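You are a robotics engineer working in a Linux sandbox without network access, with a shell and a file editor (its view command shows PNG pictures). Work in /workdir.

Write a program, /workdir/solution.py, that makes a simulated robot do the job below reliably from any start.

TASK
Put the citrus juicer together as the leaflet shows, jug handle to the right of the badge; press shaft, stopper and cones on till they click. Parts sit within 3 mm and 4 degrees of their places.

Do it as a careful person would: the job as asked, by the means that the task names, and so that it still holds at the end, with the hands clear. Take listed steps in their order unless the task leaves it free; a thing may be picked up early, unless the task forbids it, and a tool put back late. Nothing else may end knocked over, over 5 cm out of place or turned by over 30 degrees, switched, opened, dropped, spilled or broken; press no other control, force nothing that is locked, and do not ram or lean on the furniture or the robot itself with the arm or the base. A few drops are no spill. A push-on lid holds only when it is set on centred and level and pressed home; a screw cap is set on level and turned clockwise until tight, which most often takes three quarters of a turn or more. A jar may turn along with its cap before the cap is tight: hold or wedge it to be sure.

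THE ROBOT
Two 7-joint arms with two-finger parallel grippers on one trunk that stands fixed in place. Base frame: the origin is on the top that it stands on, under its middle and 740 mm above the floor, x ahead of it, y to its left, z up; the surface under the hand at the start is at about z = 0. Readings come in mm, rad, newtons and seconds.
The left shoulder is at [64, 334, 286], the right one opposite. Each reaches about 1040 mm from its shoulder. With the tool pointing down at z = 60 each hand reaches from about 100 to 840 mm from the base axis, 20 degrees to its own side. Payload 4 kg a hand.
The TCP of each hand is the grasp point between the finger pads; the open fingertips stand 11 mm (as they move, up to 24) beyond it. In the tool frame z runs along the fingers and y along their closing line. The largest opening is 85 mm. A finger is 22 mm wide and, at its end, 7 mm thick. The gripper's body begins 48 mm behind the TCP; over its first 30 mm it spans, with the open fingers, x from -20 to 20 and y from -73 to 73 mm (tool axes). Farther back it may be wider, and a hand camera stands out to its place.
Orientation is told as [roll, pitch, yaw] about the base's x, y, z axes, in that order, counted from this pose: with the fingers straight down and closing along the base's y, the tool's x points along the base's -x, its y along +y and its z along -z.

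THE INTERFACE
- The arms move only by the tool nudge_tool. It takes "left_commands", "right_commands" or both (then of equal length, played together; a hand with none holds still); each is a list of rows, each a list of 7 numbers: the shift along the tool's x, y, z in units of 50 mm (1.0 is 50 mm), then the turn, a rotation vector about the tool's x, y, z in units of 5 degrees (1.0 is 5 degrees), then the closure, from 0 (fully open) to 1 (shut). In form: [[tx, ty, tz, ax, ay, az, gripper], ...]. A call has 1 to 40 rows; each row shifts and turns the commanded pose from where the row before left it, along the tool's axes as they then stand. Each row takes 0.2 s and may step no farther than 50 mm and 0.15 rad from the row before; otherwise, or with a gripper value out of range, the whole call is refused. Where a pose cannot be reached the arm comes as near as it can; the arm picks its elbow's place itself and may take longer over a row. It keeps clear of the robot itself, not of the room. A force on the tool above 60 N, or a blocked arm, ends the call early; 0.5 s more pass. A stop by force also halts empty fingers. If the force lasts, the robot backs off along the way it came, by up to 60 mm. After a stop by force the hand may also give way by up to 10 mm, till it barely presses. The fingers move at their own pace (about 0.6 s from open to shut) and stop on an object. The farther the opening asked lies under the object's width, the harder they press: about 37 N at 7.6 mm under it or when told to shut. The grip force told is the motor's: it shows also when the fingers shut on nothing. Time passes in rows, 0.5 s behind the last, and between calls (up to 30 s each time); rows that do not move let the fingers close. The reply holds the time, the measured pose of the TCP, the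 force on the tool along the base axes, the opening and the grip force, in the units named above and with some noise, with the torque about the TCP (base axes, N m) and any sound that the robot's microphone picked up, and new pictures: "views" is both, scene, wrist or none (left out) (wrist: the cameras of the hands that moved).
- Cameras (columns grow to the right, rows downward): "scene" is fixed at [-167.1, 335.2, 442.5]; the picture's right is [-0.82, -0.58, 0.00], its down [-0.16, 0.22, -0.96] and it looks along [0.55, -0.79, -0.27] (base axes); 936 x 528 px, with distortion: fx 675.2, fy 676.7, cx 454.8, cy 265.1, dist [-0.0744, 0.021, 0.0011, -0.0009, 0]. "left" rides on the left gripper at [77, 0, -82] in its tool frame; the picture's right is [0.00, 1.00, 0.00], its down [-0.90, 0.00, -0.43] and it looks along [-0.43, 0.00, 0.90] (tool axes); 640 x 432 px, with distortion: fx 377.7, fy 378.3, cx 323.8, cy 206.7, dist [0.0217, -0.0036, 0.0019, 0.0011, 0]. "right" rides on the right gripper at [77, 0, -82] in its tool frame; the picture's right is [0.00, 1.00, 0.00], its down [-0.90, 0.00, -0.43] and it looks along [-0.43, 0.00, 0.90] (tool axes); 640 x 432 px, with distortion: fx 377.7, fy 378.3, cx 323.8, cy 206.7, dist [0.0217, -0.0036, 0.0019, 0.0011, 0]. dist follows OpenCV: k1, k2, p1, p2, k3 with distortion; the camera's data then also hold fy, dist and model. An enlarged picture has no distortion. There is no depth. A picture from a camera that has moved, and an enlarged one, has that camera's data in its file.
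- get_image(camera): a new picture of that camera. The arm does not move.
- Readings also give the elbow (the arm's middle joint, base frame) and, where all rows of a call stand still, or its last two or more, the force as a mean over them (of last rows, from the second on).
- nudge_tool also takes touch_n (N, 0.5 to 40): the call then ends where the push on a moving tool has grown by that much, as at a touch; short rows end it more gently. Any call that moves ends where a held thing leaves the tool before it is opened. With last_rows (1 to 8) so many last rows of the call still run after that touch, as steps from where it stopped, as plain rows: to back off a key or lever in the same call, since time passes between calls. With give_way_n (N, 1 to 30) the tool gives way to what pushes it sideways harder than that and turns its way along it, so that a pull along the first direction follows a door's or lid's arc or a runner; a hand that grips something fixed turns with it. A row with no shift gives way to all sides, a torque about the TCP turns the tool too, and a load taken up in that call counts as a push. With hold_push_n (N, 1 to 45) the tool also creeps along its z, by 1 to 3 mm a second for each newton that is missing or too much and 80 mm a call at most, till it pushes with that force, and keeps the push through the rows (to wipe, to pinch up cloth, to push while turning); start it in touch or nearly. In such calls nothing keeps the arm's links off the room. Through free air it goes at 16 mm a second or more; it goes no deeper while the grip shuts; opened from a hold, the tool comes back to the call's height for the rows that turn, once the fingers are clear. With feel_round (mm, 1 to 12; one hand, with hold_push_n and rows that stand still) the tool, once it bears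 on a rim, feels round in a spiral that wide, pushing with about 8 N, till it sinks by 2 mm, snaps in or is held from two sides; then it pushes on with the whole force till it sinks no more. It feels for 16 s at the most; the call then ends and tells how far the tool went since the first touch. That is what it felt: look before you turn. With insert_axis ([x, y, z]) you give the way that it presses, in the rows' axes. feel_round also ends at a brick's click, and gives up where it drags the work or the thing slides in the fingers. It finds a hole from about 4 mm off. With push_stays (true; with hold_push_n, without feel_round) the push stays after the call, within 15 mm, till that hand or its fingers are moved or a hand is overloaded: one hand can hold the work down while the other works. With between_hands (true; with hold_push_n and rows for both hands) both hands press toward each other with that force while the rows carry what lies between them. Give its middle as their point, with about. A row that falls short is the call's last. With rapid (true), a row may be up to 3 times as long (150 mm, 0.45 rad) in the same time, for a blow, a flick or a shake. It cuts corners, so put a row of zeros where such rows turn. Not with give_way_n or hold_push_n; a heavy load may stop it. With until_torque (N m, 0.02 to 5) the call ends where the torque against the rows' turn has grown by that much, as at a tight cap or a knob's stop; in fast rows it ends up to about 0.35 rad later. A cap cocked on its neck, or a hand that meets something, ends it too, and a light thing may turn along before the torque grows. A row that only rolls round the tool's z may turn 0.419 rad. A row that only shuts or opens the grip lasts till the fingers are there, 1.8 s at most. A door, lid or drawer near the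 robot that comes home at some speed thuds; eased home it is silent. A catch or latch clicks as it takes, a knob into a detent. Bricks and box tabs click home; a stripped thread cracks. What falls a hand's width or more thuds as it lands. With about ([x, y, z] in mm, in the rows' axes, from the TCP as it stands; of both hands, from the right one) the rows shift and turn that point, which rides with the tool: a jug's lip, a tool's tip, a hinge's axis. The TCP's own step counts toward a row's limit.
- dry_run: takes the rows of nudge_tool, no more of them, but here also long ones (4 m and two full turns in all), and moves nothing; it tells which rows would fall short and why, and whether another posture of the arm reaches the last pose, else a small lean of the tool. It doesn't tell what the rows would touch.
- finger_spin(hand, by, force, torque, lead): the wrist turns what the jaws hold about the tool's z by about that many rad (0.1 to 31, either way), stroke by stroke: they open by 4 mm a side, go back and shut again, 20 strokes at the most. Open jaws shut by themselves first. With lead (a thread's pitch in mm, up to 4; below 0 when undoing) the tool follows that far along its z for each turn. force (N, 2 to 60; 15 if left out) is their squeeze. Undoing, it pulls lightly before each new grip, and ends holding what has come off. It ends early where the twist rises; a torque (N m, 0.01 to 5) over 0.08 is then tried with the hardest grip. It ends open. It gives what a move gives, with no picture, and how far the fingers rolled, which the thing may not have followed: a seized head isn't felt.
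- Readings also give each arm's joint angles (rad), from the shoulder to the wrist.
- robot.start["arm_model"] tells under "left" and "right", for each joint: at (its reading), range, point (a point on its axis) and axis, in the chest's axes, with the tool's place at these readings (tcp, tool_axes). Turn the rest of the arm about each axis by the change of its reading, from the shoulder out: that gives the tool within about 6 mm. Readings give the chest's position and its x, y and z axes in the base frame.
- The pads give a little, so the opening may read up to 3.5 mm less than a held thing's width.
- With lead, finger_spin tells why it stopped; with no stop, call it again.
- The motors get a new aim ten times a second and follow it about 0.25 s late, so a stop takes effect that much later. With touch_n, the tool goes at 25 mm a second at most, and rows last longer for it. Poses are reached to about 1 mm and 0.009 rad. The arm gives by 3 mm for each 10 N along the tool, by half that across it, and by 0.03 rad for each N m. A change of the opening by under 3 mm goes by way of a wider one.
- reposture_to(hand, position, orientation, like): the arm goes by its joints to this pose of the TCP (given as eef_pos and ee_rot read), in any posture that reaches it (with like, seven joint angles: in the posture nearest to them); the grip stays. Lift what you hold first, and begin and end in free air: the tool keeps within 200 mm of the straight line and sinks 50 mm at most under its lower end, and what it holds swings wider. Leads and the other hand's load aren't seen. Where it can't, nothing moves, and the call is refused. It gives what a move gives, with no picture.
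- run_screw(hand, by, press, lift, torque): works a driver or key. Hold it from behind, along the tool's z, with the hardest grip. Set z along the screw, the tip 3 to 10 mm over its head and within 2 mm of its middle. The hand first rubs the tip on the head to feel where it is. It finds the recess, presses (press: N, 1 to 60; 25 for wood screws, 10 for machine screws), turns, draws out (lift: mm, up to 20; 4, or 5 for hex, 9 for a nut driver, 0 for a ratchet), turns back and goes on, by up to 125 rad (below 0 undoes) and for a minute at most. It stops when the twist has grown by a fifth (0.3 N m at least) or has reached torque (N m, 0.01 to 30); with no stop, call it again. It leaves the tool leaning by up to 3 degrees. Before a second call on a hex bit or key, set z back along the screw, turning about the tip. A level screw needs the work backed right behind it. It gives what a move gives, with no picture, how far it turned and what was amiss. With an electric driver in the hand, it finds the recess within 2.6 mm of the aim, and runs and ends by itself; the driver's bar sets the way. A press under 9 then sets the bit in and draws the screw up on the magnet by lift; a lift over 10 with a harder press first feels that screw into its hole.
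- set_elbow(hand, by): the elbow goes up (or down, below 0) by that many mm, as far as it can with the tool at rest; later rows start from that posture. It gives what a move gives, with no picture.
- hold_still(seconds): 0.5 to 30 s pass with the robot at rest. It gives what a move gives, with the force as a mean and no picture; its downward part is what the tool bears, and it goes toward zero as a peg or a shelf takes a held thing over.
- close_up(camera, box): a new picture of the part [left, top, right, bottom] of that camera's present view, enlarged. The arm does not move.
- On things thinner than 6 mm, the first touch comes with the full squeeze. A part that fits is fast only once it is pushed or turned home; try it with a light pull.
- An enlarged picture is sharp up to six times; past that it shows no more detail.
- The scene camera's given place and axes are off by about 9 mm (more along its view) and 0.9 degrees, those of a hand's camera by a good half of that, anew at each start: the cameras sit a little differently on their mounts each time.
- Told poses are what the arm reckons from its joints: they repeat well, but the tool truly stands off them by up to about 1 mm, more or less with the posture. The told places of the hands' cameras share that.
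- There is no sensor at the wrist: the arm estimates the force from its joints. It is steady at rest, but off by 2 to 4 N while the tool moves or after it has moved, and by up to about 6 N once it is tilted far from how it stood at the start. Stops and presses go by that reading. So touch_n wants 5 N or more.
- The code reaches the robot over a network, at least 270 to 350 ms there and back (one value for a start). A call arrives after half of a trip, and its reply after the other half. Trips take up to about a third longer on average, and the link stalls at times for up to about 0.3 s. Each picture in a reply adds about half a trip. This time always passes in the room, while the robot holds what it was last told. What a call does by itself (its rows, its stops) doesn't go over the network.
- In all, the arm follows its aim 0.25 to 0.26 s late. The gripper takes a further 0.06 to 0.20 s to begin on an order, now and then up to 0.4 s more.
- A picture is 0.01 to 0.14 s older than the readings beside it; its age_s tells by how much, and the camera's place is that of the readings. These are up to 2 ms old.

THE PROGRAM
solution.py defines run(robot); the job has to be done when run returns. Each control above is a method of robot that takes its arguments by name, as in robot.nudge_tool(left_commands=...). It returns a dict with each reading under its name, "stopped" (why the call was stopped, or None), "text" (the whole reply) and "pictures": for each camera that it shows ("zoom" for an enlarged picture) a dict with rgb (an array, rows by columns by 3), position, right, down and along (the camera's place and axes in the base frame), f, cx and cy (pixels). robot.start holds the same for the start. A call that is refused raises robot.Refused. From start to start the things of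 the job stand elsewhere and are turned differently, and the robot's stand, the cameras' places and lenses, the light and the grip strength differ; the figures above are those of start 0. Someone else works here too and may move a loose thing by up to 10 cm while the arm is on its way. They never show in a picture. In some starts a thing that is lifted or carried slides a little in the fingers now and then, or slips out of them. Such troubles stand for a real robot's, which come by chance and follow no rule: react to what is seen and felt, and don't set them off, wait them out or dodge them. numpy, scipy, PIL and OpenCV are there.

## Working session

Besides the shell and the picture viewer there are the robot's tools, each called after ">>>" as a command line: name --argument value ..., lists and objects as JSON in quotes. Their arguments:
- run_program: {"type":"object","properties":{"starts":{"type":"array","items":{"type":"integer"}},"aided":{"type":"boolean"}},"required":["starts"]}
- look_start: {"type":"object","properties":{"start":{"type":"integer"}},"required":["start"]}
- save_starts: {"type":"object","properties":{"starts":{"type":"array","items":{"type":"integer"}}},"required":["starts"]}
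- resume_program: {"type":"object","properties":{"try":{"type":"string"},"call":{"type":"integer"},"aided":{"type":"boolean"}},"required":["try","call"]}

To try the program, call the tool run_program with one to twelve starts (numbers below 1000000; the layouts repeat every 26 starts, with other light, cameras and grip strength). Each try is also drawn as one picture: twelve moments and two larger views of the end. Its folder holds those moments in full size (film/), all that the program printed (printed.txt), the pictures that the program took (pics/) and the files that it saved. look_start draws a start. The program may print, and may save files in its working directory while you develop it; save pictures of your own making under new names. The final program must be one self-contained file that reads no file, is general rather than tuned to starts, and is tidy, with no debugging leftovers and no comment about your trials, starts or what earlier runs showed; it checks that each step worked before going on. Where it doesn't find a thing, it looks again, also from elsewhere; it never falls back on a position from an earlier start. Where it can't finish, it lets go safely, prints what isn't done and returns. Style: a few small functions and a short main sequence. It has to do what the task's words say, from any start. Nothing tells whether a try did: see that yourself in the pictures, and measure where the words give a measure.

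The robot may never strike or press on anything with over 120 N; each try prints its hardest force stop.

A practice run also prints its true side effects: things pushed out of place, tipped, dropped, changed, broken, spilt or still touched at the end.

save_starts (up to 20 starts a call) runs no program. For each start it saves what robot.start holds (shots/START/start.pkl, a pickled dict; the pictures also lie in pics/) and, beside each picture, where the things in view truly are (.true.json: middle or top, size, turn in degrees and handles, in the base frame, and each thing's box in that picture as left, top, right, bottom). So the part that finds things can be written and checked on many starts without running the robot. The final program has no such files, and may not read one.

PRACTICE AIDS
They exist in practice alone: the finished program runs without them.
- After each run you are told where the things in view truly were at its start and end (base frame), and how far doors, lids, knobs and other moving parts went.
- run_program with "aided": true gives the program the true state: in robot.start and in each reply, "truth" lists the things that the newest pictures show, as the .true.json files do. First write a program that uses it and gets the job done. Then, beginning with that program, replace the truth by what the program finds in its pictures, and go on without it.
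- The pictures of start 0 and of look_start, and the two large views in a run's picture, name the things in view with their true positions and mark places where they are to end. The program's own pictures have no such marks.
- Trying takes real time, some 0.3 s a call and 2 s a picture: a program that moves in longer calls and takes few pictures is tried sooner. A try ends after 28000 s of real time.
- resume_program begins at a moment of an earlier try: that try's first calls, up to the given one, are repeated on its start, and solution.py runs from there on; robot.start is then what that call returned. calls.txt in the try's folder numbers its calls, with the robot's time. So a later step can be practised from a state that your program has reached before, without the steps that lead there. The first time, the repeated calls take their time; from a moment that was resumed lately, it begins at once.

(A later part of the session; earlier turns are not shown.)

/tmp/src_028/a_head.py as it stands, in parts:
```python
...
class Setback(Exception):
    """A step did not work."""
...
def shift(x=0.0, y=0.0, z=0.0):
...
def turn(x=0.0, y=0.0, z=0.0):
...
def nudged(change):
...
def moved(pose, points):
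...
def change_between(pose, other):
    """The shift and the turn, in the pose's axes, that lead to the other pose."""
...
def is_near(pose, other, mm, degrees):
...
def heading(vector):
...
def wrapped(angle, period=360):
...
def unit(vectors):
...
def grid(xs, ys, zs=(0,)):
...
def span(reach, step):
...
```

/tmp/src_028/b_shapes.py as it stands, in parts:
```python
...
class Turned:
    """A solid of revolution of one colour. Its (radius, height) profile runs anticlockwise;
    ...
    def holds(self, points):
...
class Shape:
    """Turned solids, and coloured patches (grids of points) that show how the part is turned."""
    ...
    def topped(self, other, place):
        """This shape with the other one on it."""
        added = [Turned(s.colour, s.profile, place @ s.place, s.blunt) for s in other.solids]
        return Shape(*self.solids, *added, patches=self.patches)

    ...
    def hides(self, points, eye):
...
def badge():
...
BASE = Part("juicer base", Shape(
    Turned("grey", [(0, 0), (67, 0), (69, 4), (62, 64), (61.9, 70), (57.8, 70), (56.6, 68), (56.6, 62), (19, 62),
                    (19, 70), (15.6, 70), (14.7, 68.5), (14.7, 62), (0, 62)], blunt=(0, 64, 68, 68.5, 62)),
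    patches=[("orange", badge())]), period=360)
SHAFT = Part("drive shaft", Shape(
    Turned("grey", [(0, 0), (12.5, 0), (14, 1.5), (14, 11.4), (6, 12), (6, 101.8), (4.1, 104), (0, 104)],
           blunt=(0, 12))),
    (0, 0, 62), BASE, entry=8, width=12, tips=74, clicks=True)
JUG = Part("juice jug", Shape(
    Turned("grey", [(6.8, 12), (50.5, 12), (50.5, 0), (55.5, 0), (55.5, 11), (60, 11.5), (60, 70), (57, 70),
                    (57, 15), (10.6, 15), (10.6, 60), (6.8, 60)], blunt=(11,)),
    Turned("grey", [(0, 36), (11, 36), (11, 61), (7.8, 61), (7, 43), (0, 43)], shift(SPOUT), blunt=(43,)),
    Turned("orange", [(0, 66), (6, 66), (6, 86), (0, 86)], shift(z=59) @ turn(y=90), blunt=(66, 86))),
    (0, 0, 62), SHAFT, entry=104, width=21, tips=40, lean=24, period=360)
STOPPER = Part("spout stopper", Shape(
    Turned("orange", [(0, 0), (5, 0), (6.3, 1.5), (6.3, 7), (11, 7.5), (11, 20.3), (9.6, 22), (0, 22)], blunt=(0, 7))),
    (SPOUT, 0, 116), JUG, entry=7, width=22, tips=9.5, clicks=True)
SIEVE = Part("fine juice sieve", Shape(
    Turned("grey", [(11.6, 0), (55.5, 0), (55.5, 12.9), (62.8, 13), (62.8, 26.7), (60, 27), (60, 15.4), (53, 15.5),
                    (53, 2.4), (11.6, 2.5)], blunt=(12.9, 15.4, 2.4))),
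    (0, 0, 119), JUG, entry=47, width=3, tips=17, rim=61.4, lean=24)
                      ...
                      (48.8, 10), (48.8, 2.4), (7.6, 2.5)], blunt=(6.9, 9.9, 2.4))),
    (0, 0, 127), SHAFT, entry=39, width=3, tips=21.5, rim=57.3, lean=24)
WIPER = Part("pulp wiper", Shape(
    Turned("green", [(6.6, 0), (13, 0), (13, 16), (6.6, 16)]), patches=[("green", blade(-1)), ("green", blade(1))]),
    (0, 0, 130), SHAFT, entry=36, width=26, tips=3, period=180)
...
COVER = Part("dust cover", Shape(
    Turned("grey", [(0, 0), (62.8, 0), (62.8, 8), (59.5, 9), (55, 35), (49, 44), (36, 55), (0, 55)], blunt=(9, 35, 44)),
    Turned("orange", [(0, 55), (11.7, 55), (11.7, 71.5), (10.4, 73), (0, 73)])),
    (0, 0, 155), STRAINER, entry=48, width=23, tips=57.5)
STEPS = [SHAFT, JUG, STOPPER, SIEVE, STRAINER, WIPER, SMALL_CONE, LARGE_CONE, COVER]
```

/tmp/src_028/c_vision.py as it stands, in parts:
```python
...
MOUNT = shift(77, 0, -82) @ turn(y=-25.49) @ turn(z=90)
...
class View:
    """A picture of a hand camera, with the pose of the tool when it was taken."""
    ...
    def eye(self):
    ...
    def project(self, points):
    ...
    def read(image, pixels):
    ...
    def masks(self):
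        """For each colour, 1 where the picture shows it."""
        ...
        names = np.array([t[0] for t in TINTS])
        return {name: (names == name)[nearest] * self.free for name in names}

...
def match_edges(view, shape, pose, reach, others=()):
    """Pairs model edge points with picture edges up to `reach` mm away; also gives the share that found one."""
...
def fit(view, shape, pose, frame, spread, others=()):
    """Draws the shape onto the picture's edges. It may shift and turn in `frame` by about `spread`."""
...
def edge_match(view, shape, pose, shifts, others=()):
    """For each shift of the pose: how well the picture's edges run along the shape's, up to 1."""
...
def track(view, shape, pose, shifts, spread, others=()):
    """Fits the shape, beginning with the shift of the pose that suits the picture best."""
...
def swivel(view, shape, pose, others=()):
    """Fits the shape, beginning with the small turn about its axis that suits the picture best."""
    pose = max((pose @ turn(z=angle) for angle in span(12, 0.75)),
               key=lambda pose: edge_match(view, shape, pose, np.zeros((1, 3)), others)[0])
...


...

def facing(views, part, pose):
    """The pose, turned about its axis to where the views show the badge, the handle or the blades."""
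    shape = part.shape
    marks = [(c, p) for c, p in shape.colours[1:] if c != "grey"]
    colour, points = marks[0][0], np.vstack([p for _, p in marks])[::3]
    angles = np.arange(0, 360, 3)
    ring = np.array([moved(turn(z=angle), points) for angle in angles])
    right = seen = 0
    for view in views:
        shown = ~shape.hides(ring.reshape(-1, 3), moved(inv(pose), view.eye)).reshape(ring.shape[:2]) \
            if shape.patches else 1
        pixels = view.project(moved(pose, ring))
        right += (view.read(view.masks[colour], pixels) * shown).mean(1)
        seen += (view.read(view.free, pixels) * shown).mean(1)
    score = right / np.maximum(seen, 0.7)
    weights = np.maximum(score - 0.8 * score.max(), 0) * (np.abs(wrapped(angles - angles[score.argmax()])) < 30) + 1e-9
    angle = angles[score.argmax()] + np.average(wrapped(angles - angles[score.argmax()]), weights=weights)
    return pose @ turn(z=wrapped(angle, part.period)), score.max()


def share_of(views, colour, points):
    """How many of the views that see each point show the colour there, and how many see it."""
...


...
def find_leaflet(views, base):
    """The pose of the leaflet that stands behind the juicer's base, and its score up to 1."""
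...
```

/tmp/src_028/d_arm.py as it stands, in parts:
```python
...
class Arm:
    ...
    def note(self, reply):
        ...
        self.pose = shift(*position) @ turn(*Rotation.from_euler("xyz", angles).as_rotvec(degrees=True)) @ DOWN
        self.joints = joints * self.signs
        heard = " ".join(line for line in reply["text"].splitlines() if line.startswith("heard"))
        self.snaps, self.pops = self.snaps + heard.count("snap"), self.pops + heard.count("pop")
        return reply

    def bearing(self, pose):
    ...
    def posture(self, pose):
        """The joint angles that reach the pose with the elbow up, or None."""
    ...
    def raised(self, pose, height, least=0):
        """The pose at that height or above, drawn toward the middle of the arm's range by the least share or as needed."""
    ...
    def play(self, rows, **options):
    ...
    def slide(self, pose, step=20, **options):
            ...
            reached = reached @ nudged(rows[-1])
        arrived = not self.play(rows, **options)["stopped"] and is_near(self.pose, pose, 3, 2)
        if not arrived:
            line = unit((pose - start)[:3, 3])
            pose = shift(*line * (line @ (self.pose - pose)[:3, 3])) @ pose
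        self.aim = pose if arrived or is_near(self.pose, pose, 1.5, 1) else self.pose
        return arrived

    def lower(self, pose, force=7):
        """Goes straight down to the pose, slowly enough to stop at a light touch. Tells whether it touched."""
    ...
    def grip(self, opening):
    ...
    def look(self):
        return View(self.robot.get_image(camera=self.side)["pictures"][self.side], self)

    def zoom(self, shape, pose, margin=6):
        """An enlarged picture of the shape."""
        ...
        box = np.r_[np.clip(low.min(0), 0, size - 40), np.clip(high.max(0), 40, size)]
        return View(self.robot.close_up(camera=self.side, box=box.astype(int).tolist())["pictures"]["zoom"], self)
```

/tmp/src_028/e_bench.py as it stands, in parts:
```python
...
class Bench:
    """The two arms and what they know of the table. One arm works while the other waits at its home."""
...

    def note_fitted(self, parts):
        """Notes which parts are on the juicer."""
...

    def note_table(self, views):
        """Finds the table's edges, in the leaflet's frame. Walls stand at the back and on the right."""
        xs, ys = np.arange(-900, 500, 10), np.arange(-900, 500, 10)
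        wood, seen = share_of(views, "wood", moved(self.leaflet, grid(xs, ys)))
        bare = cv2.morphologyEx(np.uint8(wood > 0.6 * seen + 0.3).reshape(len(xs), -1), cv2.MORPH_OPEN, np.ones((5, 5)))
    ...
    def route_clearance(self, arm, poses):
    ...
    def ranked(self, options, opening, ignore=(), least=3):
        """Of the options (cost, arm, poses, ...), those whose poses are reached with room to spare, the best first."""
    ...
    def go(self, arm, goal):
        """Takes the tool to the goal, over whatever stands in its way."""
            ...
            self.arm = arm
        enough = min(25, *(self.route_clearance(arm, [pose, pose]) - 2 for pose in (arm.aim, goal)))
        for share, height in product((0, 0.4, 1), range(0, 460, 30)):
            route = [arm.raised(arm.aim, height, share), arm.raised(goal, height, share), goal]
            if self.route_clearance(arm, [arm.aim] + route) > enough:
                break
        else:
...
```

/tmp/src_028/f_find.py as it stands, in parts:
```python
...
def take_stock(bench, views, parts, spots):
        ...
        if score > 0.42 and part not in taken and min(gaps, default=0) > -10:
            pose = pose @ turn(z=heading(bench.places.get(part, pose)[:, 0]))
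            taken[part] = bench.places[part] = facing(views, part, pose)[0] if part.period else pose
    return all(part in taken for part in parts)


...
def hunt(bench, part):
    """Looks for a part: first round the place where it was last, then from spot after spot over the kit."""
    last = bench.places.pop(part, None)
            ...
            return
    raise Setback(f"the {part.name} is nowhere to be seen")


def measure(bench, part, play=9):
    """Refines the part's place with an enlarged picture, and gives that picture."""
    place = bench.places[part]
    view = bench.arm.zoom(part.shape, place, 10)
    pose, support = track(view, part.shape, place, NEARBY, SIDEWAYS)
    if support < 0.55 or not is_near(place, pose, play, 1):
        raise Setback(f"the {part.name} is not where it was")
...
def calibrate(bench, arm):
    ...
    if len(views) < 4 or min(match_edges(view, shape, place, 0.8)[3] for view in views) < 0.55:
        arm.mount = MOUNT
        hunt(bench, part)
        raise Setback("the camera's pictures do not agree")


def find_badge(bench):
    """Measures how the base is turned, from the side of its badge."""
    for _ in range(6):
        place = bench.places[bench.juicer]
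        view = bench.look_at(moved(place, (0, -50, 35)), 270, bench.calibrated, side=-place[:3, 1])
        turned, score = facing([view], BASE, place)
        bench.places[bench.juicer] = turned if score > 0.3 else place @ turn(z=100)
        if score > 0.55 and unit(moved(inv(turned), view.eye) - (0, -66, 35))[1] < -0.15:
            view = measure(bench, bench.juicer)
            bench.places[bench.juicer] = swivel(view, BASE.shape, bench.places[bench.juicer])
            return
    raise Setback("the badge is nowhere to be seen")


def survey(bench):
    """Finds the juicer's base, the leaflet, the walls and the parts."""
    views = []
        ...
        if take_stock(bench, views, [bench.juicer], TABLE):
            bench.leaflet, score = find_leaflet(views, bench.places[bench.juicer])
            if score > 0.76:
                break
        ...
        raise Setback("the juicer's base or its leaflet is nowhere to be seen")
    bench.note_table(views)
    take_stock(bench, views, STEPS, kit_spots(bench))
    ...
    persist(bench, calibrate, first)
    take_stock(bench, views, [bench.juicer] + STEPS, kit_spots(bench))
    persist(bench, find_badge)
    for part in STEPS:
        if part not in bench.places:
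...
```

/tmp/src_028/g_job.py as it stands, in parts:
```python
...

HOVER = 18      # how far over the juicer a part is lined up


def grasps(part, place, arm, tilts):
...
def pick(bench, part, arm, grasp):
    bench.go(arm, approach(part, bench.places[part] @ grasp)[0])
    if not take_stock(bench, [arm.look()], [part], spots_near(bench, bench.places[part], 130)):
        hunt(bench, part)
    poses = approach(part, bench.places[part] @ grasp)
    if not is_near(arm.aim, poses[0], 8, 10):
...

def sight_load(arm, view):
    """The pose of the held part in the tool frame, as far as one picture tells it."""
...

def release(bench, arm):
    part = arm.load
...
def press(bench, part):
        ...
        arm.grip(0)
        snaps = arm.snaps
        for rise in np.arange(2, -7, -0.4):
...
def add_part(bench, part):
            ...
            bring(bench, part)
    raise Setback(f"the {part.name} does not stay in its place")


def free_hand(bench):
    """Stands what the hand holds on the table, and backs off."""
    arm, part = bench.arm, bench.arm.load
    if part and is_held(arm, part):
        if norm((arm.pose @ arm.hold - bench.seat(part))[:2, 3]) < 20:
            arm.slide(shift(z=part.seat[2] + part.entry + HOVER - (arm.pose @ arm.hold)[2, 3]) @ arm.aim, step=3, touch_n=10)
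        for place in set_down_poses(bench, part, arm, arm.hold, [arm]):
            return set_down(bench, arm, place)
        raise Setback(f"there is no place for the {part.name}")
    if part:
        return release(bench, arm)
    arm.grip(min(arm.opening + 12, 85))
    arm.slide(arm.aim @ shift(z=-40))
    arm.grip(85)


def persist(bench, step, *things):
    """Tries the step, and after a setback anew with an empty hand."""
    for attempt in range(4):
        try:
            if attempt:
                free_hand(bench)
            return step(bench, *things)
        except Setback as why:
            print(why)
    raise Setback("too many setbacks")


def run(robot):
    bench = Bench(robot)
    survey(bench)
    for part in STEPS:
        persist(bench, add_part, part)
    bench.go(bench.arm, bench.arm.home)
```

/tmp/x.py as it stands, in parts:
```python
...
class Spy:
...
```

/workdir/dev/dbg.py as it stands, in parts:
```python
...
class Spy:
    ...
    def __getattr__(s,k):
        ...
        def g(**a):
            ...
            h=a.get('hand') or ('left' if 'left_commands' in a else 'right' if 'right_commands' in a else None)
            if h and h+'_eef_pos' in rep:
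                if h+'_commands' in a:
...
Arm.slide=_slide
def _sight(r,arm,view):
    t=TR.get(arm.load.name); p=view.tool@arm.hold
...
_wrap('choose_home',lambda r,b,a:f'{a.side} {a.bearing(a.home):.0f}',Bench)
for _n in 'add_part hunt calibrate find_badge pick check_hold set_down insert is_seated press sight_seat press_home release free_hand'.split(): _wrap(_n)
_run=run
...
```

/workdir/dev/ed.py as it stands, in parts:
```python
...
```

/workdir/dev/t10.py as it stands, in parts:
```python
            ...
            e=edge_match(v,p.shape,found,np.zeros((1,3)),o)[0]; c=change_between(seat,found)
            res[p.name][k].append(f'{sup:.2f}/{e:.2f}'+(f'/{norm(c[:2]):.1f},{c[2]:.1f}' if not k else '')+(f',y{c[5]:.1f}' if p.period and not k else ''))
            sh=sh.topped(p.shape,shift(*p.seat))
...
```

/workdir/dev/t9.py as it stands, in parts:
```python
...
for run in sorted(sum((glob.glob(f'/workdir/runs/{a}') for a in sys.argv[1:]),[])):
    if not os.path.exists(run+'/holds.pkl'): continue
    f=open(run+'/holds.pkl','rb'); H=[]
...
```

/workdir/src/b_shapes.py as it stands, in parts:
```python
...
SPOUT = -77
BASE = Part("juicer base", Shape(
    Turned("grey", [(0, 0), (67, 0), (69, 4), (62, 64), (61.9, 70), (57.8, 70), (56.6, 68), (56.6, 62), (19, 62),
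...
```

View /workdir/dev/v.png

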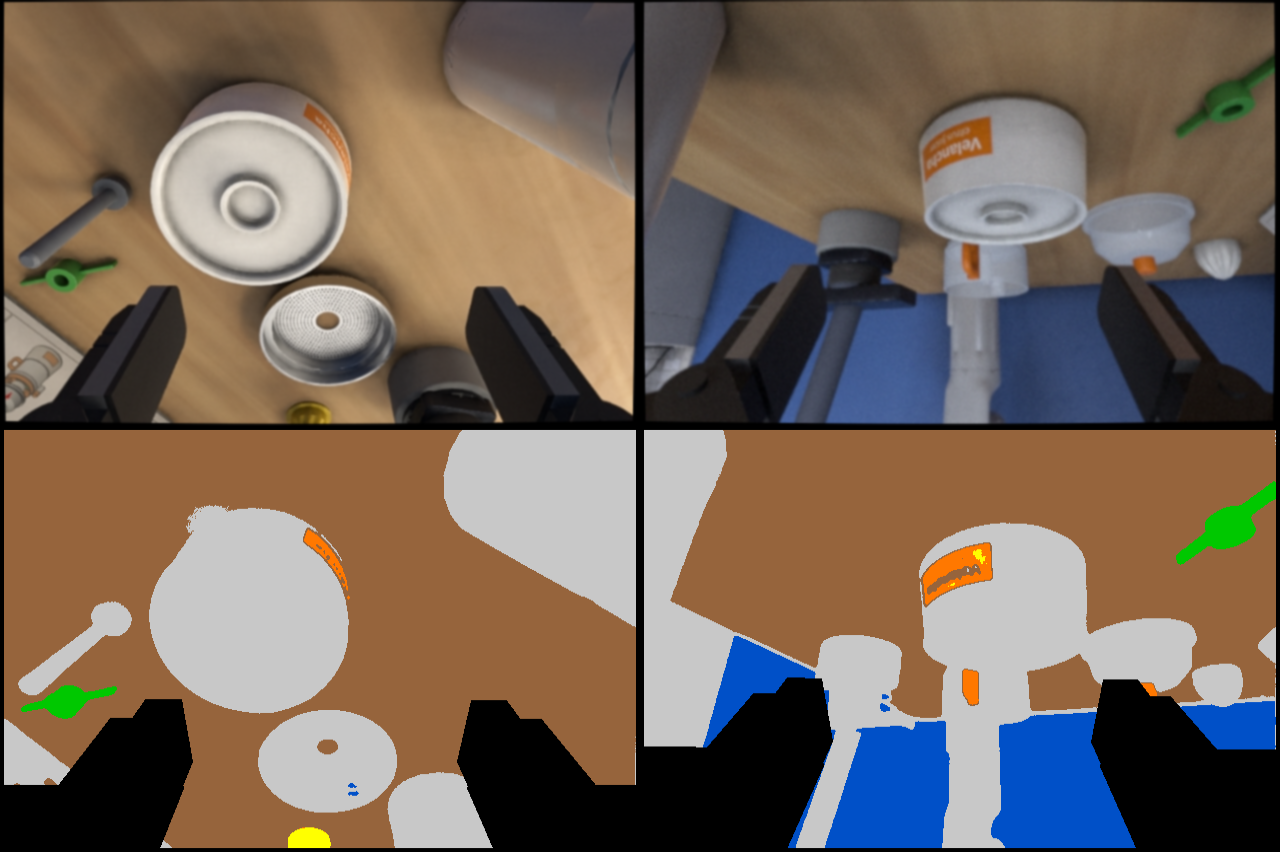

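```bash
cd /workdir && cat > /tmp/p.py <<'EOF'
import sys; sys.path.insert(0,'dev')
from ed import *
sub('src/b_shapes.py',
('''        added = [Turned(s.colour, s.profile, place @ s.place, s.blunt) for s in other.solids]
        return Shape(*self.solids, *added, patches=self.patches)''',
'''        solids = [(s, s.place) for s in self.solids] + [(s, place @ s.place) for s in other.solids]
        return Shape(*(Turned("mixed", s.profile, at, s.blunt) for s, at in solids), patches=self.patches)'''),
('(0, 0, 127), SHAFT, entry=39','(0, 0, 127), SIEVE, entry=39'))
sub('src/c_vision.py',
('''        return {name: (names == name)[nearest] * self.free for name in names}''',
'''        return {name: (names == name)[nearest] * self.free for name in names} | {"mixed": (nearest > 0) * self.free}'''),
('for angle in span(12, 0.75))','for angle in span(18, 0.75))'))
cut('src/c_vision.py','def facing','def share_of','''def facing(views, part, pose):
    """The pose, turned about its axis to where the views show the badge, the handle or a blade; and its share in view."""
    colour, points = part.shape.colours[-1]
    angles = np.arange(0, 360, 3)
    ring = np.array([moved(turn(z=angle), points[::2]) for angle in angles])
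    right = seen = 0
    for view in views:
        shown = ~part.shape.core.hides(ring.reshape(-1, 3), moved(inv(pose), view.eye)).reshape(ring.shape[:2])
        pixels = view.project(moved(pose, ring))
        right += (view.read(view.masks[colour], pixels) * shown).mean(1)
        seen += (view.read(view.free, pixels) * shown).mean(1)
    score = right - 0.2 * seen
    offsets = wrapped(angles - angles[score.argmax()])
    weights = np.maximum(score - 0.8 * score.max(), 0) * (np.abs(offsets) < 30) + 1e-9
    angle = angles[score.argmax()] + np.average(offsets, weights=weights)
    return pose @ turn(z=wrapped(angle, part.period)), right[score.argmax()]


''')
sub('src/d_arm.py',
('''        arrived = not self.play(rows, **options)["stopped"] and is_near(self.pose, pose, 3, 2)
        if not arrived:
            line = unit((pose - start)[:3, 3])
            pose = shift(*line * (line @ (self.pose - pose)[:3, 3])) @ pose
        self.aim = pose if arrived or is_near(self.pose, pose, 1.5, 1) else self.pose
''','''        arrived = not self.play(rows, **options)["stopped"] and is_near(self.pose, pose, 10, 4)
        if not arrived:
            line = unit((pose - start)[:3, 3])
            pose = shift(*line * (line @ (self.pose - pose)[:3, 3])) @ pose
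        self.aim = pose if arrived or is_near(self.pose, pose, 1.5, 1) else self.pose
'''))
sub('src/e_bench.py',
('''        enough = min(25, *(self.route_clearance(arm, [pose, pose]) - 2 for pose in (arm.aim, goal)))
        for share, height in product((0, 0.4, 1), range(0, 460, 30)):
            route = [arm.raised(arm.aim, height, share), arm.raised(goal, height, share), goal]
            if self.route_clearance(arm, [arm.aim] + route) > enough:
''','''        at_ends = min(self.route_clearance(arm, [pose, pose]) for pose in (arm.aim, goal))
        for room, share, height in product((25, 6), (0, 0.4, 1), range(0, 460, 30)):
            route = [arm.raised(arm.aim, height, share), arm.raised(goal, height, share), goal]
            if self.route_clearance(arm, [arm.aim] + route) > min(room, at_ends - 2):
'''))
EOF
python /tmp/p.py && cat > dev/t11.py <<'EOF'
exec(open('/workdir/dev/off.py').read())
import re
# facing on logged views
for run in sorted(sum((glob.glob(f'/workdir/runs/{a}') for a in sys.argv[1:]),[])):
    out=[]
    for f in sorted(glob.glob(run+'/v*.pkl')):
        d=pickle.load(open(f,'rb')); n=int(f[-7:-4])
        if not d['wide'] or n<30: continue
        v=vload(run,n)
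        for part in (BASE,JUG,WIPER):
            t=v.T.get(part.name)
            if not t or t['foot_top_z'][0]>2 : continue
            P=shift(*t['centre'][:2])@turn(z=t['yaw'])@shift(-5.7*(part is JUG))
            if v.read(v.free,v.project(moved(P,part.shape.hull))).mean()<.8 or norm(v.eye[:2]-P[:2,3])>300: continue
            if part is BASE and v.T['juice jug']['foot_top_z'][0]>2: continue
            r,s=facing([v],part,shift(*P[:2,3]))
            out.append(f"{n}{part.name.split()[-1][0]}:{wrapped(heading(r[:,0])-t['yaw'],part.period):.0f}/{s:.2f}")
    print(run[-10:],*out)
EOF
python dev/t11.py '024*' '027*'
```

```text
024_start0 37b:1/0.73 37w:8/1.00 40b:0/0.66 40j:0/0.75 45w:2/0.99 63b:88/0.00 63w:5/1.00 74j:-1/0.98 95w:4/1.00 122w:4/1.00 153w:3/0.96 179w:3/0.97 186w:0/0.97
024_start1 37b:-0/0.71 60b:114/0.00 60w:5/0.99 71j:-1/1.00 73j:1/1.00 96w:-6/1.00 121w:-6/1.00
024_start2 37b:2/0.40 39b:11/0.25 41b:-128/0.00 41w:5/0.98 43b:48/0.00
024_start3 37b:154/0.00 37w:-5/0.98
027_start2 37b:9/0.48 39b:13/0.42 41b:12/0.42 42b:12/0.43 43b:12/0.43 44b:12/0.42 49b:12/0.42 50b:12/0.43 51b:12/0.43 52b:12/0.43 53b:12/0.42 54b:12/0.42 59b:12/0.42 60b:12/0.42 61b:12/0.42 62b:12/0.41 63b:12/0.42 64b:12/0.42 69b:13/0.41 70b:12/0.40 71b:12/0.42 72b:13/0.40 73b:13/0.40 74b:12/0.41
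027_start3 37b:-0/0.61 37w:-5/0.88 38b:-0/0.60 38w:-5/0.88 39b:-0/0.62 39w:-5/0.88 40b:-0/0.61 40w:-5/0.88 41b:-0/0.60 41w:-5/0.88 42b:-0/0.61 42w:-5/0.88 47b:-0/0.60 47w:-5/0.87 48b:-0/0.59 48w:-5/0.88 49b:-0/0.60 49w:-6/0.88 50b:-0/0.60 50w:-5/0.87 51b:-0/0.61 51w:-6/0.88 52b:-0/0.61 52w:-6/0.88 57b:-1/0.61 57w:-5/0.87 59b:-0/0.62 59w:12/0.86 60b:-0/0.61 60w:12/0.87 61b:-0/0.61 61w:12/0.87 62b:-0/0.61 62w:12/0.87 63b:-0/0.61 63w:12/0.87 68b:-0/0.62 68w:-5/0.87 69b:-0/0.61 69w:-5/0.87 70b:-0/0.62 70w:-5/0.87 71b:-0/0.63 71w:-5/0.87 72b:-0/0.62 72w:-5/0.87 73b:-0/0.61 73w:-5/0.87
027_start4 37b:-2/0.77 43w:3/1.00 62b:-3/0.22 81j:3/1.00 106w:2/1.00 114w:-3/1.00 135w:2/0.78 181w:4/0.98 250w:-0/1.00 281w:3/0.94 312w:3/0.94
027_start5 37b:90/0.00 37w:4/1.00 56b:0/0.78 58b:-126/0.00 58w:-4/1.00 60b:-48/0.00 62b:4/0.10 64b:1/0.30 66b:-98/0.00 71b:90/0.00 73b:-0/0.69 75b:-146/0.00 77b:-66/0.00 79b:5/0.10 81b:2/0.70 86b:-104/0.00 86w:0/0.79 88b:-32/0.00 90b:-7/0.41 92b:0/0.24 94b:-80/0.00 96b:90/0.00 101b:0/0.76 103b:-126/0.00 103w:-4/1.00 105b:-48/0.00 107b:5/0.11 109b:2/0.33 111b:-98/0.00 111w:0/0.79
027_start7 47b:1/0.67 50b:46/0.00 50j:3/1.00 75b:-118/0.00 93b:-3/0.11 93j:0/0.95 117w:0/0.99 198w:-5/1.00 229w:-4/1.00 236w:4/1.00 251w:4/1.00 257w:2/0.99
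027_start8 37b:-0/0.76 43j:8/1.00 63b:-130/0.00 81j:-0/1.00 114w:1/0.84 135w:-0/0.91 173w:-1/0.97 211w:-0/1.00 241w:-0/0.96
```

```bash
cd /workdir && sed -i 's/span(18, 0.75))/span(21, 0.75))/' src/c_vision.py && cat > dev/t12.py <<'EOF'
exec(open('/workdir/dev/off.py').read())
import re
res={p.name:[] for p in STEPS}
for run in sorted(sum((glob.glob(f'/workdir/runs/{a}') for a in sys.argv[1:]),[])):
    if not os.path.exists(run+'/holds.pkl'): continue
    f=open(run+'/holds.pkl','rb'); H=[]; F=fits(run)
    while True:
        try: H.append(pickle.load(f))
        except EOFError: break
    for n,name,hold in H:
        if not os.path.exists(f'{run}/v{n+1:03d}.pkl'): continue
        v=vload(run,n+1); part=PARTS[name]; sh=BASE.shape
        for p in STEPS[:STEPS.index(part)]: sh=sh.topped(p.shape,shift(*p.seat))
        place=[f for f in F if f[0]<n and f[1]=='juicer base'][-1][4]
        o=[(part.shape,v.tool@hold)]
        e=edge_match(v,sh,place,grid(span(1.5,.5),span(1.5,.5)),o).max()
        offs=[edge_match(v,sh,shift(*d)@place,grid(span(1.5,.5),span(1.5,.5)),o).max() for d in ((8,0),(0,8),(-20,0),(0,-20),(40,40),(-60,20))]
        t=track(v,sh,place,NEARBY,SIDEWAYS,o); t2=max(track(v,sh,shift(*d)@place,NEARBY,SIDEWAYS,o)[1] for d in ((-25,0),(0,-25),(40,40),(-60,20)))
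        res[name].append(f'{e:.2f}/{max(offs):.2f} (sup {t[1]:.2f}/{t2:.2f} d {norm((t[0]-place)[:2,3]):.1f})')
for k,a in res.items(): print(k,*a)
EOF
python dev/t12.py '027*'
```

```text
drive shaft 0.86/0.48 (sup 0.92/0.60 d 0.3) 0.89/0.55 (sup 0.90/0.57 d 0.3) 0.86/0.51 (sup 0.91/0.44 d 0.8)
juice jug 0.72/0.38 (sup 0.82/0.67 d 0.6) 0.60/0.39 (sup 0.88/0.38 d 0.2) 0.59/0.32 (sup 0.73/0.56 d 0.3)
spout stopper 0.65/0.20 (sup 0.77/0.43 d 0.2) 0.48/0.18 (sup 0.94/0.64 d 0.2) 0.66/0.16 (sup 0.79/0.34 d 0.1)
fine juice sieve 0.69/0.43 (sup 0.90/0.56 d 0.1) 0.82/0.45 (sup 0.95/0.47 d 0.5) 0.80/0.42 (sup 0.89/0.49 d 0.5)
pulp strainer 0.76/0.44 (sup 0.82/0.78 d 0.5) 0.88/0.34 (sup 0.97/0.58 d 0.3) 0.76/0.41 (sup 0.88/0.56 d 0.4) 0.77/0.40 (sup 0.84/0.59 d 0.4)
pulp wiper 0.65/0.40 (sup 0.68/0.61 d 0.3) 0.67/0.41 (sup 0.66/0.60 d 0.5) 0.64/0.42 (sup 0.69/0.64 d 2.2) 0.84/0.41 (sup 0.95/0.56 d 0.2) 0.80/0.37 (sup 0.85/0.44 d 0.2)
small reamer cone 0.78/0.37 (sup 0.86/0.62 d 0.3) 0.83/0.38 (sup 0.86/0.58 d 0.3) 0.83/0.42 (sup 0.83/0.55 d 0.7)
large reamer cone 0.78/0.39 (sup 0.81/0.55 d 0.3) 0.85/0.36 (sup 0.92/0.65 d 0.1) 0.84/0.47 (sup 0.86/0.54 d 0.2)
dust cover 0.86/0.73 (sup 0.82/0.64 d 2.7) 0.82/0.53 (sup 0.77/0.65 d 1.3) 0.87/0.71 (sup 0.96/0.71 d 1.1)
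```

```bash
cd /workdir && cat > /tmp/p.py <<'EOF'
import sys; sys.path.insert(0,'dev')
from ed import *
cut('src/g_job.py','def sight_load','def release','''def sight_load(arm, view, slide=0):
    """The pose of the held part in the tool frame, as far as one picture tells it. It may have slid down this far."""
    shape, pose, shifts = arm.load.shape, view.tool @ arm.hold, grid([0], [0], np.arange(-slide, 0.1, 0.5))
    pose = shift(*shifts[(edge_match(view, shape, pose, shifts) + 0.01 * shifts[:, 2]).argmax()]) @ pose
    if arm.load is JUG:
        pose = swivel(view, shape, pose)
    return inv(view.tool) @ fit(view, shape, pose, view.tool @ shift(z=15), (2, 1, 2, 3, 3, 3))[0]


def check_hold(arm):
    """Allows for how the part has sunk or turned in the fingers. Tells whether it is still upright and in line."""
    part = arm.load
    if not is_held(arm, part):
        raise Setback(f"the {part.name} has slipped out")
    change = change_between(arm.sighted, sight_load(arm, arm.zoom(part.shape, arm.pose @ arm.hold, 14), 14))
    slide = nudged(change * (0, 0, abs(change[2]) > 1.5, 0, 0, part is JUG))
    arm.hold, arm.sighted = arm.hold @ slide, arm.sighted @ slide
    return norm(change[:2]) < 1.5 and norm(change[3:5]) * min(part.shape.radius, 60) < 130


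''')
EOF
python /tmp/p.py; cat > dev/t9.py <<'EOF'
exec(open('/workdir/dev/off.py').read())
np.set_printoptions(precision=1)
DZ=float(os.environ.get('DZ',0)); ALL=os.environ.get('ALL')
for run in sorted(sum((glob.glob(f'/workdir/runs/{a}') for a in sys.argv[1:]),[])):
    if not os.path.exists(run+'/holds.pkl'): continue
    f=open(run+'/holds.pkl','rb'); H=[]; cnt=0
    while True:
        try: H.append(pickle.load(f))
        except EOFError: break
    for n,name,hold in H:
        v=vload(run,n); a=v.arm; a.load=PARTS[name]; t=v.T[name]
        first=(v.tool@hold)[2,3]<8 and n!=globals().get('n0')
        if first: hold0=hold; n0=n
        a.hold=hold0 if first else hold0@shift(z=DZ); p=v.tool@hold0
        d=p[:3,:3].T@(t['centre']-moved(p,(5.7*(a.load is JUG),0,a.load.shape.top/2)))
        s=sight_load(a,v,0 if first else 14); sup=match_edges(v,a.load.shape,v.tool@s,.6)[3]
        if first: s0,d0=s,d; continue
        c=change_between(s0,s); cnt+=1
        if ALL or norm(c[:2])>.7 or abs(c[2])>1 or norm(c[3:5])*min(a.load.shape.radius,60)>60 or norm(d-d0)>2: print(run[-11:].replace('start',''),n,name.split()[-1][:6],c,f'{sup:.2f}','| true',d-d0,t['tilt'])
    print(cnt)
EOF
python dev/t9.py '027*' '024*'; echo; DZ=5 python dev/t9.py '027*' '024*'
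```

```text
/027_4 169 sieve [ 0.4  0.1 -0.5 -0.  -1.  -0.1] 0.94 | true [ 0.4  0.6 -1.7] 1
/027_4 197 strain [-0.4 -0.6 -2.  -2.   0.6 -0.4] 0.57 | true [ 0.5 -1.1  2.3] 6
/027_4 266 wiper [-0.5 -0.3 -0.3 -1.8  3.6 -0.4] 0.94 | true [ 0.1 -0.8  0. ] 4
/027_4 270 wiper [-0.2 -0.2  0.  -2.1  2.6  0. ] 0.92 | true [-0.  -1.1 -0.2] 5
/027_4 297 wiper [-0.5 -0.4 -0.3 -2.2  3.3 -0.2] 0.94 | true [ 0.2  0.6 -0. ] 4
/027_4 301 wiper [-0.4 -0.4 -0.3 -1.8  1.8  0.5] 0.91 | true [-0.4  0.4  0.2] 5
/027_4 474 cover [ 0.  -0.   1.  -0.5  0.1  0. ] 0.82 | true [-1.3 -0.5 -0.9] 0
/027_4 479 cover [ 0.2 -0.   1.1 -0.5 -0.2  0. ] 0.80 | true [-1.5 -0.1 -0.5] 0
24
/027_7 66 shaft [ 0.7  0.2 -2.6  0.1 -0.2  0. ] 0.97 | true [-0.1 -0.2 -2.9] 0
/027_7 70 shaft [ 0.2  0.3 -2.4  0.2  0.1  0. ] 0.97 | true [ 0.8  0.1 -2.8] 0
/027_7 187 sieve [-0.1  0.3 -0.8  1.  -0.1 -0.1] 0.97 | true [ 0.1  0.5 -0.6] 1
/027_7 192 sieve [-0.1  0.4 -0.7  1.1  0.  -0.1] 0.94 | true [ 0.   0.5 -1.6] 1
/027_7 311 cone [-0.   0.8  0.7  1.6  1.  -0. ] 0.92 | true [-0.1 -0.3 -0. ] 0
/027_7 315 cone [-0.1  0.7  0.7  1.3  1.2  0. ] 0.98 | true [-0.5 -0.4  0.7] 0
/027_7 350 cone [ 0.3 -0.3  0.1 -3.1 -1.9 -0. ] 0.72 | true [ 1.1  0.7 -0. ] 0
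/027_7 355 cone [-0.  -0.3  0.1 -2.1 -0.9 -0. ] 0.89 | true [ 0.5  0.4 -0.7] 0
18
/027_8 162 sieve [ 0.7 -0.1 -0.1 -0.1 -1.3  0. ] 0.99 | true [-0.4 -0.3 -1.6] 1
/027_8 257 wiper [ 0.5  0.2 -0.3 -0.2 -2.  -1.2] 0.88 | true [-0.1 -0.6  0.4] 0
/027_8 284 cone [ 0.4  0.5  1.   1.1  0.5 -0. ] 0.97 | true [ 0.   0.1 -0.3] 0
/027_8 324 cone [ 0.2  0.1  0.5  1.4 -2.1 -0. ] 0.80 | true [-0.3 -0.2 -0.5] 0
/027_8 356 cover [ 0.2  0.1  0.1  0.6 -1.1 -0. ] 0.83 | true [ 0.8 -0.  -1.1] 0
/027_8 361 cover [ 0.2 -0.   0.1  0.5 -1.  -0. ] 0.83 | true [ 0.7 -0.3 -0.3] 0
21

/027_4 197 strain [ 0.3 -0.3  5.1 -0.7  0.  -0.1] 0.67 | true [ 0.5 -1.1  2.3] 6
/027_4 261 wiper [-0.1 -0.  -0.4  0.5 -1.3  0.4] 0.97 | true [ 0.8 -1.  -1.4] 0
/027_4 266 wiper [-0.5 -0.3 -0.3 -1.8  3.6 -0.4] 0.94 | true [ 0.1 -0.8  0. ] 4
/027_4 270 wiper [-0.3 -0.2  0.  -2.   2.6  0. ] 0.92 | true [-0.  -1.1 -0.2] 5
/027_4 297 wiper [-0.5 -0.4 -0.3 -2.3  3.3 -0.1] 0.94 | true [ 0.2  0.6 -0. ] 4
/027_4 301 wiper [-0.4 -0.4 -0.3 -1.8  1.7  0.5] 0.92 | true [-0.4  0.4  0.2] 5
/027_4 328 wiper [ 0.2  0.   0.4 -1.2 -0.7  0.5] 0.94 | true [ 0.5  0.  -0.1] 1
/027_4 474 cover [ 0.  -0.   1.2 -0.5  0.1  0. ] 0.83 | true [-1.3 -0.5 -0.9] 0
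/027_4 479 cover [ 0.2 -0.   1.4 -0.6 -0.1  0. ] 0.83 | true [-1.5 -0.1 -0.5] 0
24
/027_7 66 shaft [ 0.6  0.2 -2.6  0.1 -0.2  0. ] 0.98 | true [-0.1 -0.2 -2.9] 0
/027_7 70 shaft [ 0.2  0.3 -2.4  0.2  0.1  0. ] 0.95 | true [ 0.8  0.1 -2.8] 0
/027_7 187 sieve [-0.1  0.4 -0.7  1.  -0.  -0.1] 0.97 | true [ 0.1  0.5 -0.6] 1
/027_7 192 sieve [-0.1  0.5 -0.7  1.1  0.  -0.1] 0.93 | true [ 0.   0.5 -1.6] 1
/027_7 311 cone [ 0.   0.8  0.8  1.5  1.  -0. ] 0.92 | true [-0.1 -0.3 -0. ] 0
/027_7 315 cone [-0.1  0.7  0.7  1.2  1.2  0. ] 0.98 | true [-0.5 -0.4  0.7] 0
/027_7 350 cone [ 0.3 -0.3  0.1 -3.1 -1.9 -0. ] 0.73 | true [ 1.1  0.7 -0. ] 0
/027_7 355 cone [-0.  -0.3  0.1 -2.1 -1.  -0. ] 0.87 | true [ 0.5  0.4 -0.7] 0
18
/027_8 162 sieve [ 0.6 -0.2 -0.2 -0.2 -1.2  0. ] 0.99 | true [-0.4 -0.3 -1.6] 1
/027_8 257 wiper [ 0.5  0.2 -0.2 -0.2 -1.9 -1.2] 0.88 | true [-0.1 -0.6  0.4] 0
/027_8 324 cone [ 0.2  0.1  0.5  1.4 -1.9 -0. ] 0.80 | true [-0.3 -0.2 -0.5] 0
21
```

```bash
cd /workdir && cat > /tmp/p.py <<'EOF'
import sys; sys.path.insert(0,'dev')
from ed import *
sub('src/f_find.py',
('''            pose = pose @ turn(z=heading(bench.places.get(part, pose)[:, 0]))
            taken[part] = bench.places[part] = facing(views, part, pose)[0] if part.period else pose
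''','''            pose = pose @ turn(z=heading(bench.places.get(part, pose)[:, 0]))
            turned, shown = facing(views, part, pose) if part.period else (pose, 0)
            taken[part] = bench.places[part] = turned if shown > 0.15 else pose
'''),
('''    """Looks for a part: first round the place where it was last, then from spot after spot over the kit."""''',
'''    """Looks for a part round its last place, then from spot after spot over the kit. Tells whether it found it."""'''),
('''            return
    raise Setback(f"the {part.name} is nowhere to be seen")
''','''            return True
    return False
'''),
('''    place = bench.places[part]
    view = bench.arm.zoom(part.shape, place, 10)
    pose, support = track(view, part.shape, place, NEARBY, SIDEWAYS)
''','''    place, arm = bench.places[part], bench.arm
    view, load = arm.zoom(part.shape, place, 10), [(arm.load.shape, arm.pose @ arm.hold)] if arm.load else []
    pose, support = track(view, part.shape, place, NEARBY, SIDEWAYS, load)
'''),
('''        arm.mount = MOUNT
        hunt(bench, part)
''','''        arm.mount = MOUNT
        take_stock(bench, [bench.look_at(place[:3, 3], 460)], [part], spots_near(bench, place, 150))
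'''),
('''    take_stock(bench, views, [bench.juicer] + STEPS, kit_spots(bench))
    persist(bench, find_badge)
''','''    for part, place in list(bench.places.items()):
        take_stock(bench, views, [part], spots_near(bench, place, 25))
    persist(bench, find_badge)
'''))
cut('src/f_find.py','def find_badge','def survey','''def find_badge(bench):
    """Measures where the juicer stands and how it is turned, from the side of its badge."""
    juicer = bench.juicer
    for angle in (0, 0, 100, 100, 200, 200, 280, 0):
        place = bench.places[juicer] @ turn(z=angle)
        view = bench.look_at(moved(place, (0, -50, 35)), 200 + juicer.shape.top, bench.calibrated, side=-place[:3, 1])
        take_stock(bench, [view], [juicer], spots_near(bench, place, 130))
        side = unit(moved(inv(bench.places[juicer]), view.eye) - (0, -66, 35))
        if facing([view], juicer, bench.places[juicer])[1] > 0.3 and side[1] < -0.1:
            view = measure(bench, juicer)
            bench.places[juicer] = swivel(view, BASE.shape, bench.places[juicer])
            return
    raise Setback("the badge is nowhere to be seen")


''')
sub('src/f_find.py',('''    for angle in (0, 0, 100, 100, 200, 200, 280, 0):
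        place = bench.places[juicer] @ turn(z=angle)
''','''    for angle in (0, 0, 100, 0, -100, 0, 180, 0):
        place = bench.places[juicer] @ turn(z=angle)
'''))
sub('src/g_job.py',('60) < 130','60) < 160'),
('''    check_hold(arm)
    arm.zoom(bench.juicer.shape, bench.places[bench.juicer], 10)
''','''    if not check_hold(arm):
        raise Setback(f"the {part.name} has slid askew in the fingers")
    if part.clicks:
        measure(bench, bench.juicer, play=4)
'''))
cut('src/g_job.py','        snaps = arm.snaps','def free_hand','''        snaps, force = arm.snaps, arm.force[2]
        for rise in np.arange(2, -7, -0.4):
            if not arm.slide(shift(z=rise) @ on, step=1) or arm.snaps > snaps or arm.force[2] > force + 14:
                break
        arm.slide(above, step=5)
        arm.grip(85)


def open_catches(bench):
    return sum(part.clicks for part in bench.fitted) - sum(arm.snaps - arm.pops for arm in bench.arms)


def press_home(bench):
    """Presses until a click has been heard for each catch, also for one that has sprung open again."""
    catches = [part for part in bench.fitted[::-1] if part.clicks]
    topmost = next(part for part in catches if part is not STOPPER)
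    for part in 2 * catches:
        if open_catches(bench) > 0 and (part is STOPPER or part is topmost and COVER not in bench.fitted):
            press(bench, part)
    if open_catches(bench) > 0:
        raise Setback("a catch does not click")


def is_seated(bench, part):
    """Looks at the juicer, and tells whether the part sits in its place on it."""
    place, seat = bench.places[bench.juicer], bench.seat(part)
    whole, others = bench.juicer.shape.topped(part.shape, shift(*part.seat)), [(bench.juicer.shape, place)]
    bench.look_at(moved(place, (0, 0, whole.top)), 200, bench.calibrated)
    view = bench.arm.zoom(whole, place, 10)
    found = swivel(view, part.shape, seat) if part.period else seat
    found, support = fit(view, part.shape, found, seat, (2, 2, 1.5, 0.7, 0.7, 0), others)
    agreement = support * edge_match(view, part.shape, found, np.zeros((1, 3)), others)[0]
    return agreement > 0.52 and (np.abs(change_between(seat, found)) < (3, 3, 5, 3, 3, 2.5)).all()


def take_off(bench, part):
    """Reaches for a part that may sit askew on the juicer, and stands it on the table."""
    place = bench.seat(part)
    options = [(0, arm, approach(part, place @ grasp), grasp) for arm in bench.calibrated for _, grasp in grasps(part, place, arm, [0])
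               if fingers_clear(bench.juicer.shape, shift(*part.seat) @ grasp, part.width)]
    for _, arm, (_, above, around), grasp in bench.ranked(options, 85, [bench.juicer])[:1]:
        bench.go(arm, shift(z=part.entry) @ above)
        arm.grip(part.width + 14)
        arm.lower(around)
        arm.grip(0)
        arm.load, arm.hold, arm.sighted = part, inv(grasp), inv(grasp)
        free_hand(bench)


def bring(bench, part):
    """Takes the part onto the juicer, or to a stopover on the table if it has to be taken anew from there."""
    arm, grasp, stopover = plan(bench, part)
    if arm not in bench.calibrated:
        calibrate(bench, arm)
    if stopover is None:
        seat = sight_seat(bench, part, arm, grasp)
        pick(bench, part, arm, grasp)
        insert(bench, arm, seat)
    else:
        pick(bench, part, arm, grasp)
        set_down(bench, arm, stopover)


def add_part(bench, part):
    """Does what the part's whereabouts call for, until it is in its place."""
    for _ in range(8):
        place = bench.places.get(part)
        if part in bench.fitted:
            return press_home(bench)
        if place is not None and place[2, 3] < 3:
            bring(bench, part)
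        elif is_seated(bench, part):
            bench.note_fitted(part)
        elif not hunt(bench, part):
            take_off(bench, part)
    raise Setback(f"the {part.name} is neither in its place nor standing on the table")


''')
cut('src/g_job.py','def free_hand',None,'''def free_hand(bench):
    """Stands what the hand holds on the table, and backs off."""
    arm, part = bench.arm, bench.arm.load
    if part and is_held(arm, part):
        if norm((arm.pose @ arm.hold - bench.seat(part))[:2, 3]) < 20:
            arm.slide(shift(z=part.seat[2] + part.entry + HOVER - (arm.pose @ arm.hold)[2, 3]) @ arm.aim, step=3, touch_n=10)
        for place in set_down_poses(bench, part, arm, arm.hold, [arm]):
            return set_down(bench, arm, place)
        raise Setback(f"there is no place for the {part.name}")
    if part:
        return release(bench, arm)
    arm.grip(min(arm.opening + 12, 85))
    if arm.posture(arm.aim @ shift(z=-40)) is not None:
        arm.slide(arm.aim @ shift(z=-40))
    arm.grip(85)


def persist(bench, step, *things):
    """Tries the step; after a setback anew, with an empty hand and a new look at the juicer."""
    for attempt in range(ATTEMPTS):
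        try:
            if attempt:
                free_hand(bench)
                if bench.calibrated:
                    find_badge(bench)
            return step(bench, *things)
        except Setback as why:
            print("Setback:", why)
    raise Setback("too many setbacks")


def withdraw(bench):
    """Takes the hands clear, empty."""
    try:
        free_hand(bench)
        bench.go(bench.arm, bench.arm.home)
    except Setback as why:
        print("The hand could not be taken clear:", why)


def run(robot):
    bench, to_do = Bench(robot), list(STEPS)
    try:
        survey(bench)
        for part in STEPS:
            persist(bench, add_part, part)
            to_do.remove(part)
    except Setback as why:
        print(f"Giving up: {why}. Not done:", ", ".join(part.name for part in to_do))
    if bench.leaflet is not None:
        withdraw(bench)
''')
sub('src/g_job.py',('HOVER = 18      # how far over the juicer a part is lined up\n','HOVER = 18      # how far over the juicer a part is lined up\nATTEMPTS = 6\n'))
cut('src/e_bench.py','    def note_fitted','    def note_table','''    def note_fitted(self, part):
        self.fitted.append(part)
        self.places.pop(part, None)
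        self.juicer.shape = self.juicer.shape.topped(part.shape, shift(*part.seat))

''')
sub('src/f_find.py',('''            bench.leaflet, score = find_leaflet(views, bench.places[bench.juicer])
''','''            leaflet, score = find_leaflet(views, bench.places[bench.juicer])
'''),('bench.note_table(views)','bench.note_table(views, leaflet)'))
sub('src/e_bench.py',('def note_table(self, views):','def note_table(self, views, leaflet):'),
('''        xs, ys = np.arange(-900, 500, 10), np.arange(-900, 500, 10)
''','''        self.leaflet, xs, ys = leaflet, np.arange(-900, 500, 10), np.arange(-900, 500, 10)
'''))
sub('dev/dbg.py',('def _sight(r,arm,view):','def _sight(r,arm,view,*a):'),('release free_hand','release free_hand take_off'))
EOF
python /tmp/p.py && dev/mk.sh dev/dbg.py
```

```text
(no output)
```

```bash
cd /workdir && cat > /tmp/p.py <<'EOF'
import sys; sys.path.insert(0,'dev')
from ed import *
sub('src/g_job.py',
('''    if not take_stock(bench, [arm.look()], [part], spots_near(bench, bench.places[part], 130)):
        hunt(bench, part)
''','''    if not (take_stock(bench, [arm.look()], [part], spots_near(bench, bench.places[part], 130)) or hunt(bench, part)):
        raise Setback(f"the {part.name} is nowhere to be seen")
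'''),
('''        arm.load, arm.hold, arm.sighted = part, inv(grasp), inv(grasp)
        free_hand(bench)
''','''        if is_held(arm, part):
            arm.load, arm.hold, arm.sighted = part, inv(grasp), inv(grasp)
            return free_hand(bench)
    raise Setback(f"the {part.name} is nowhere to be seen")
'''),
('is neither in its place nor standing on the table','does not stay in its place'))
sub('src/d_arm.py',
('''        self.joints = joints * self.signs
        heard =''','''        self.joints = joints * self.signs
        return self.listen(reply)

    def listen(self, reply):
        heard ='''),
('View(self.robot.get_image(camera=self.side)["pictures"]','View(self.listen(self.robot.get_image(camera=self.side))["pictures"]'),
('View(self.robot.close_up(camera=self.side, box=box.astype(int).tolist())["pictures"]','View(self.listen(self.robot.close_up(camera=self.side, box=box.astype(int).tolist()))["pictures"]'))
sub('dev/dbg.py',("            if h and h+'_eef_pos' in rep:","            if not h and 'heard' in rep['text']: print('PICTURE HEARD',rep['text'][-100:])\n            if h and h+'_eef_pos' in rep:"))
EOF
python /tmp/p.py && dev/mk.sh dev/dbg.py
```

```text
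(no output)
```

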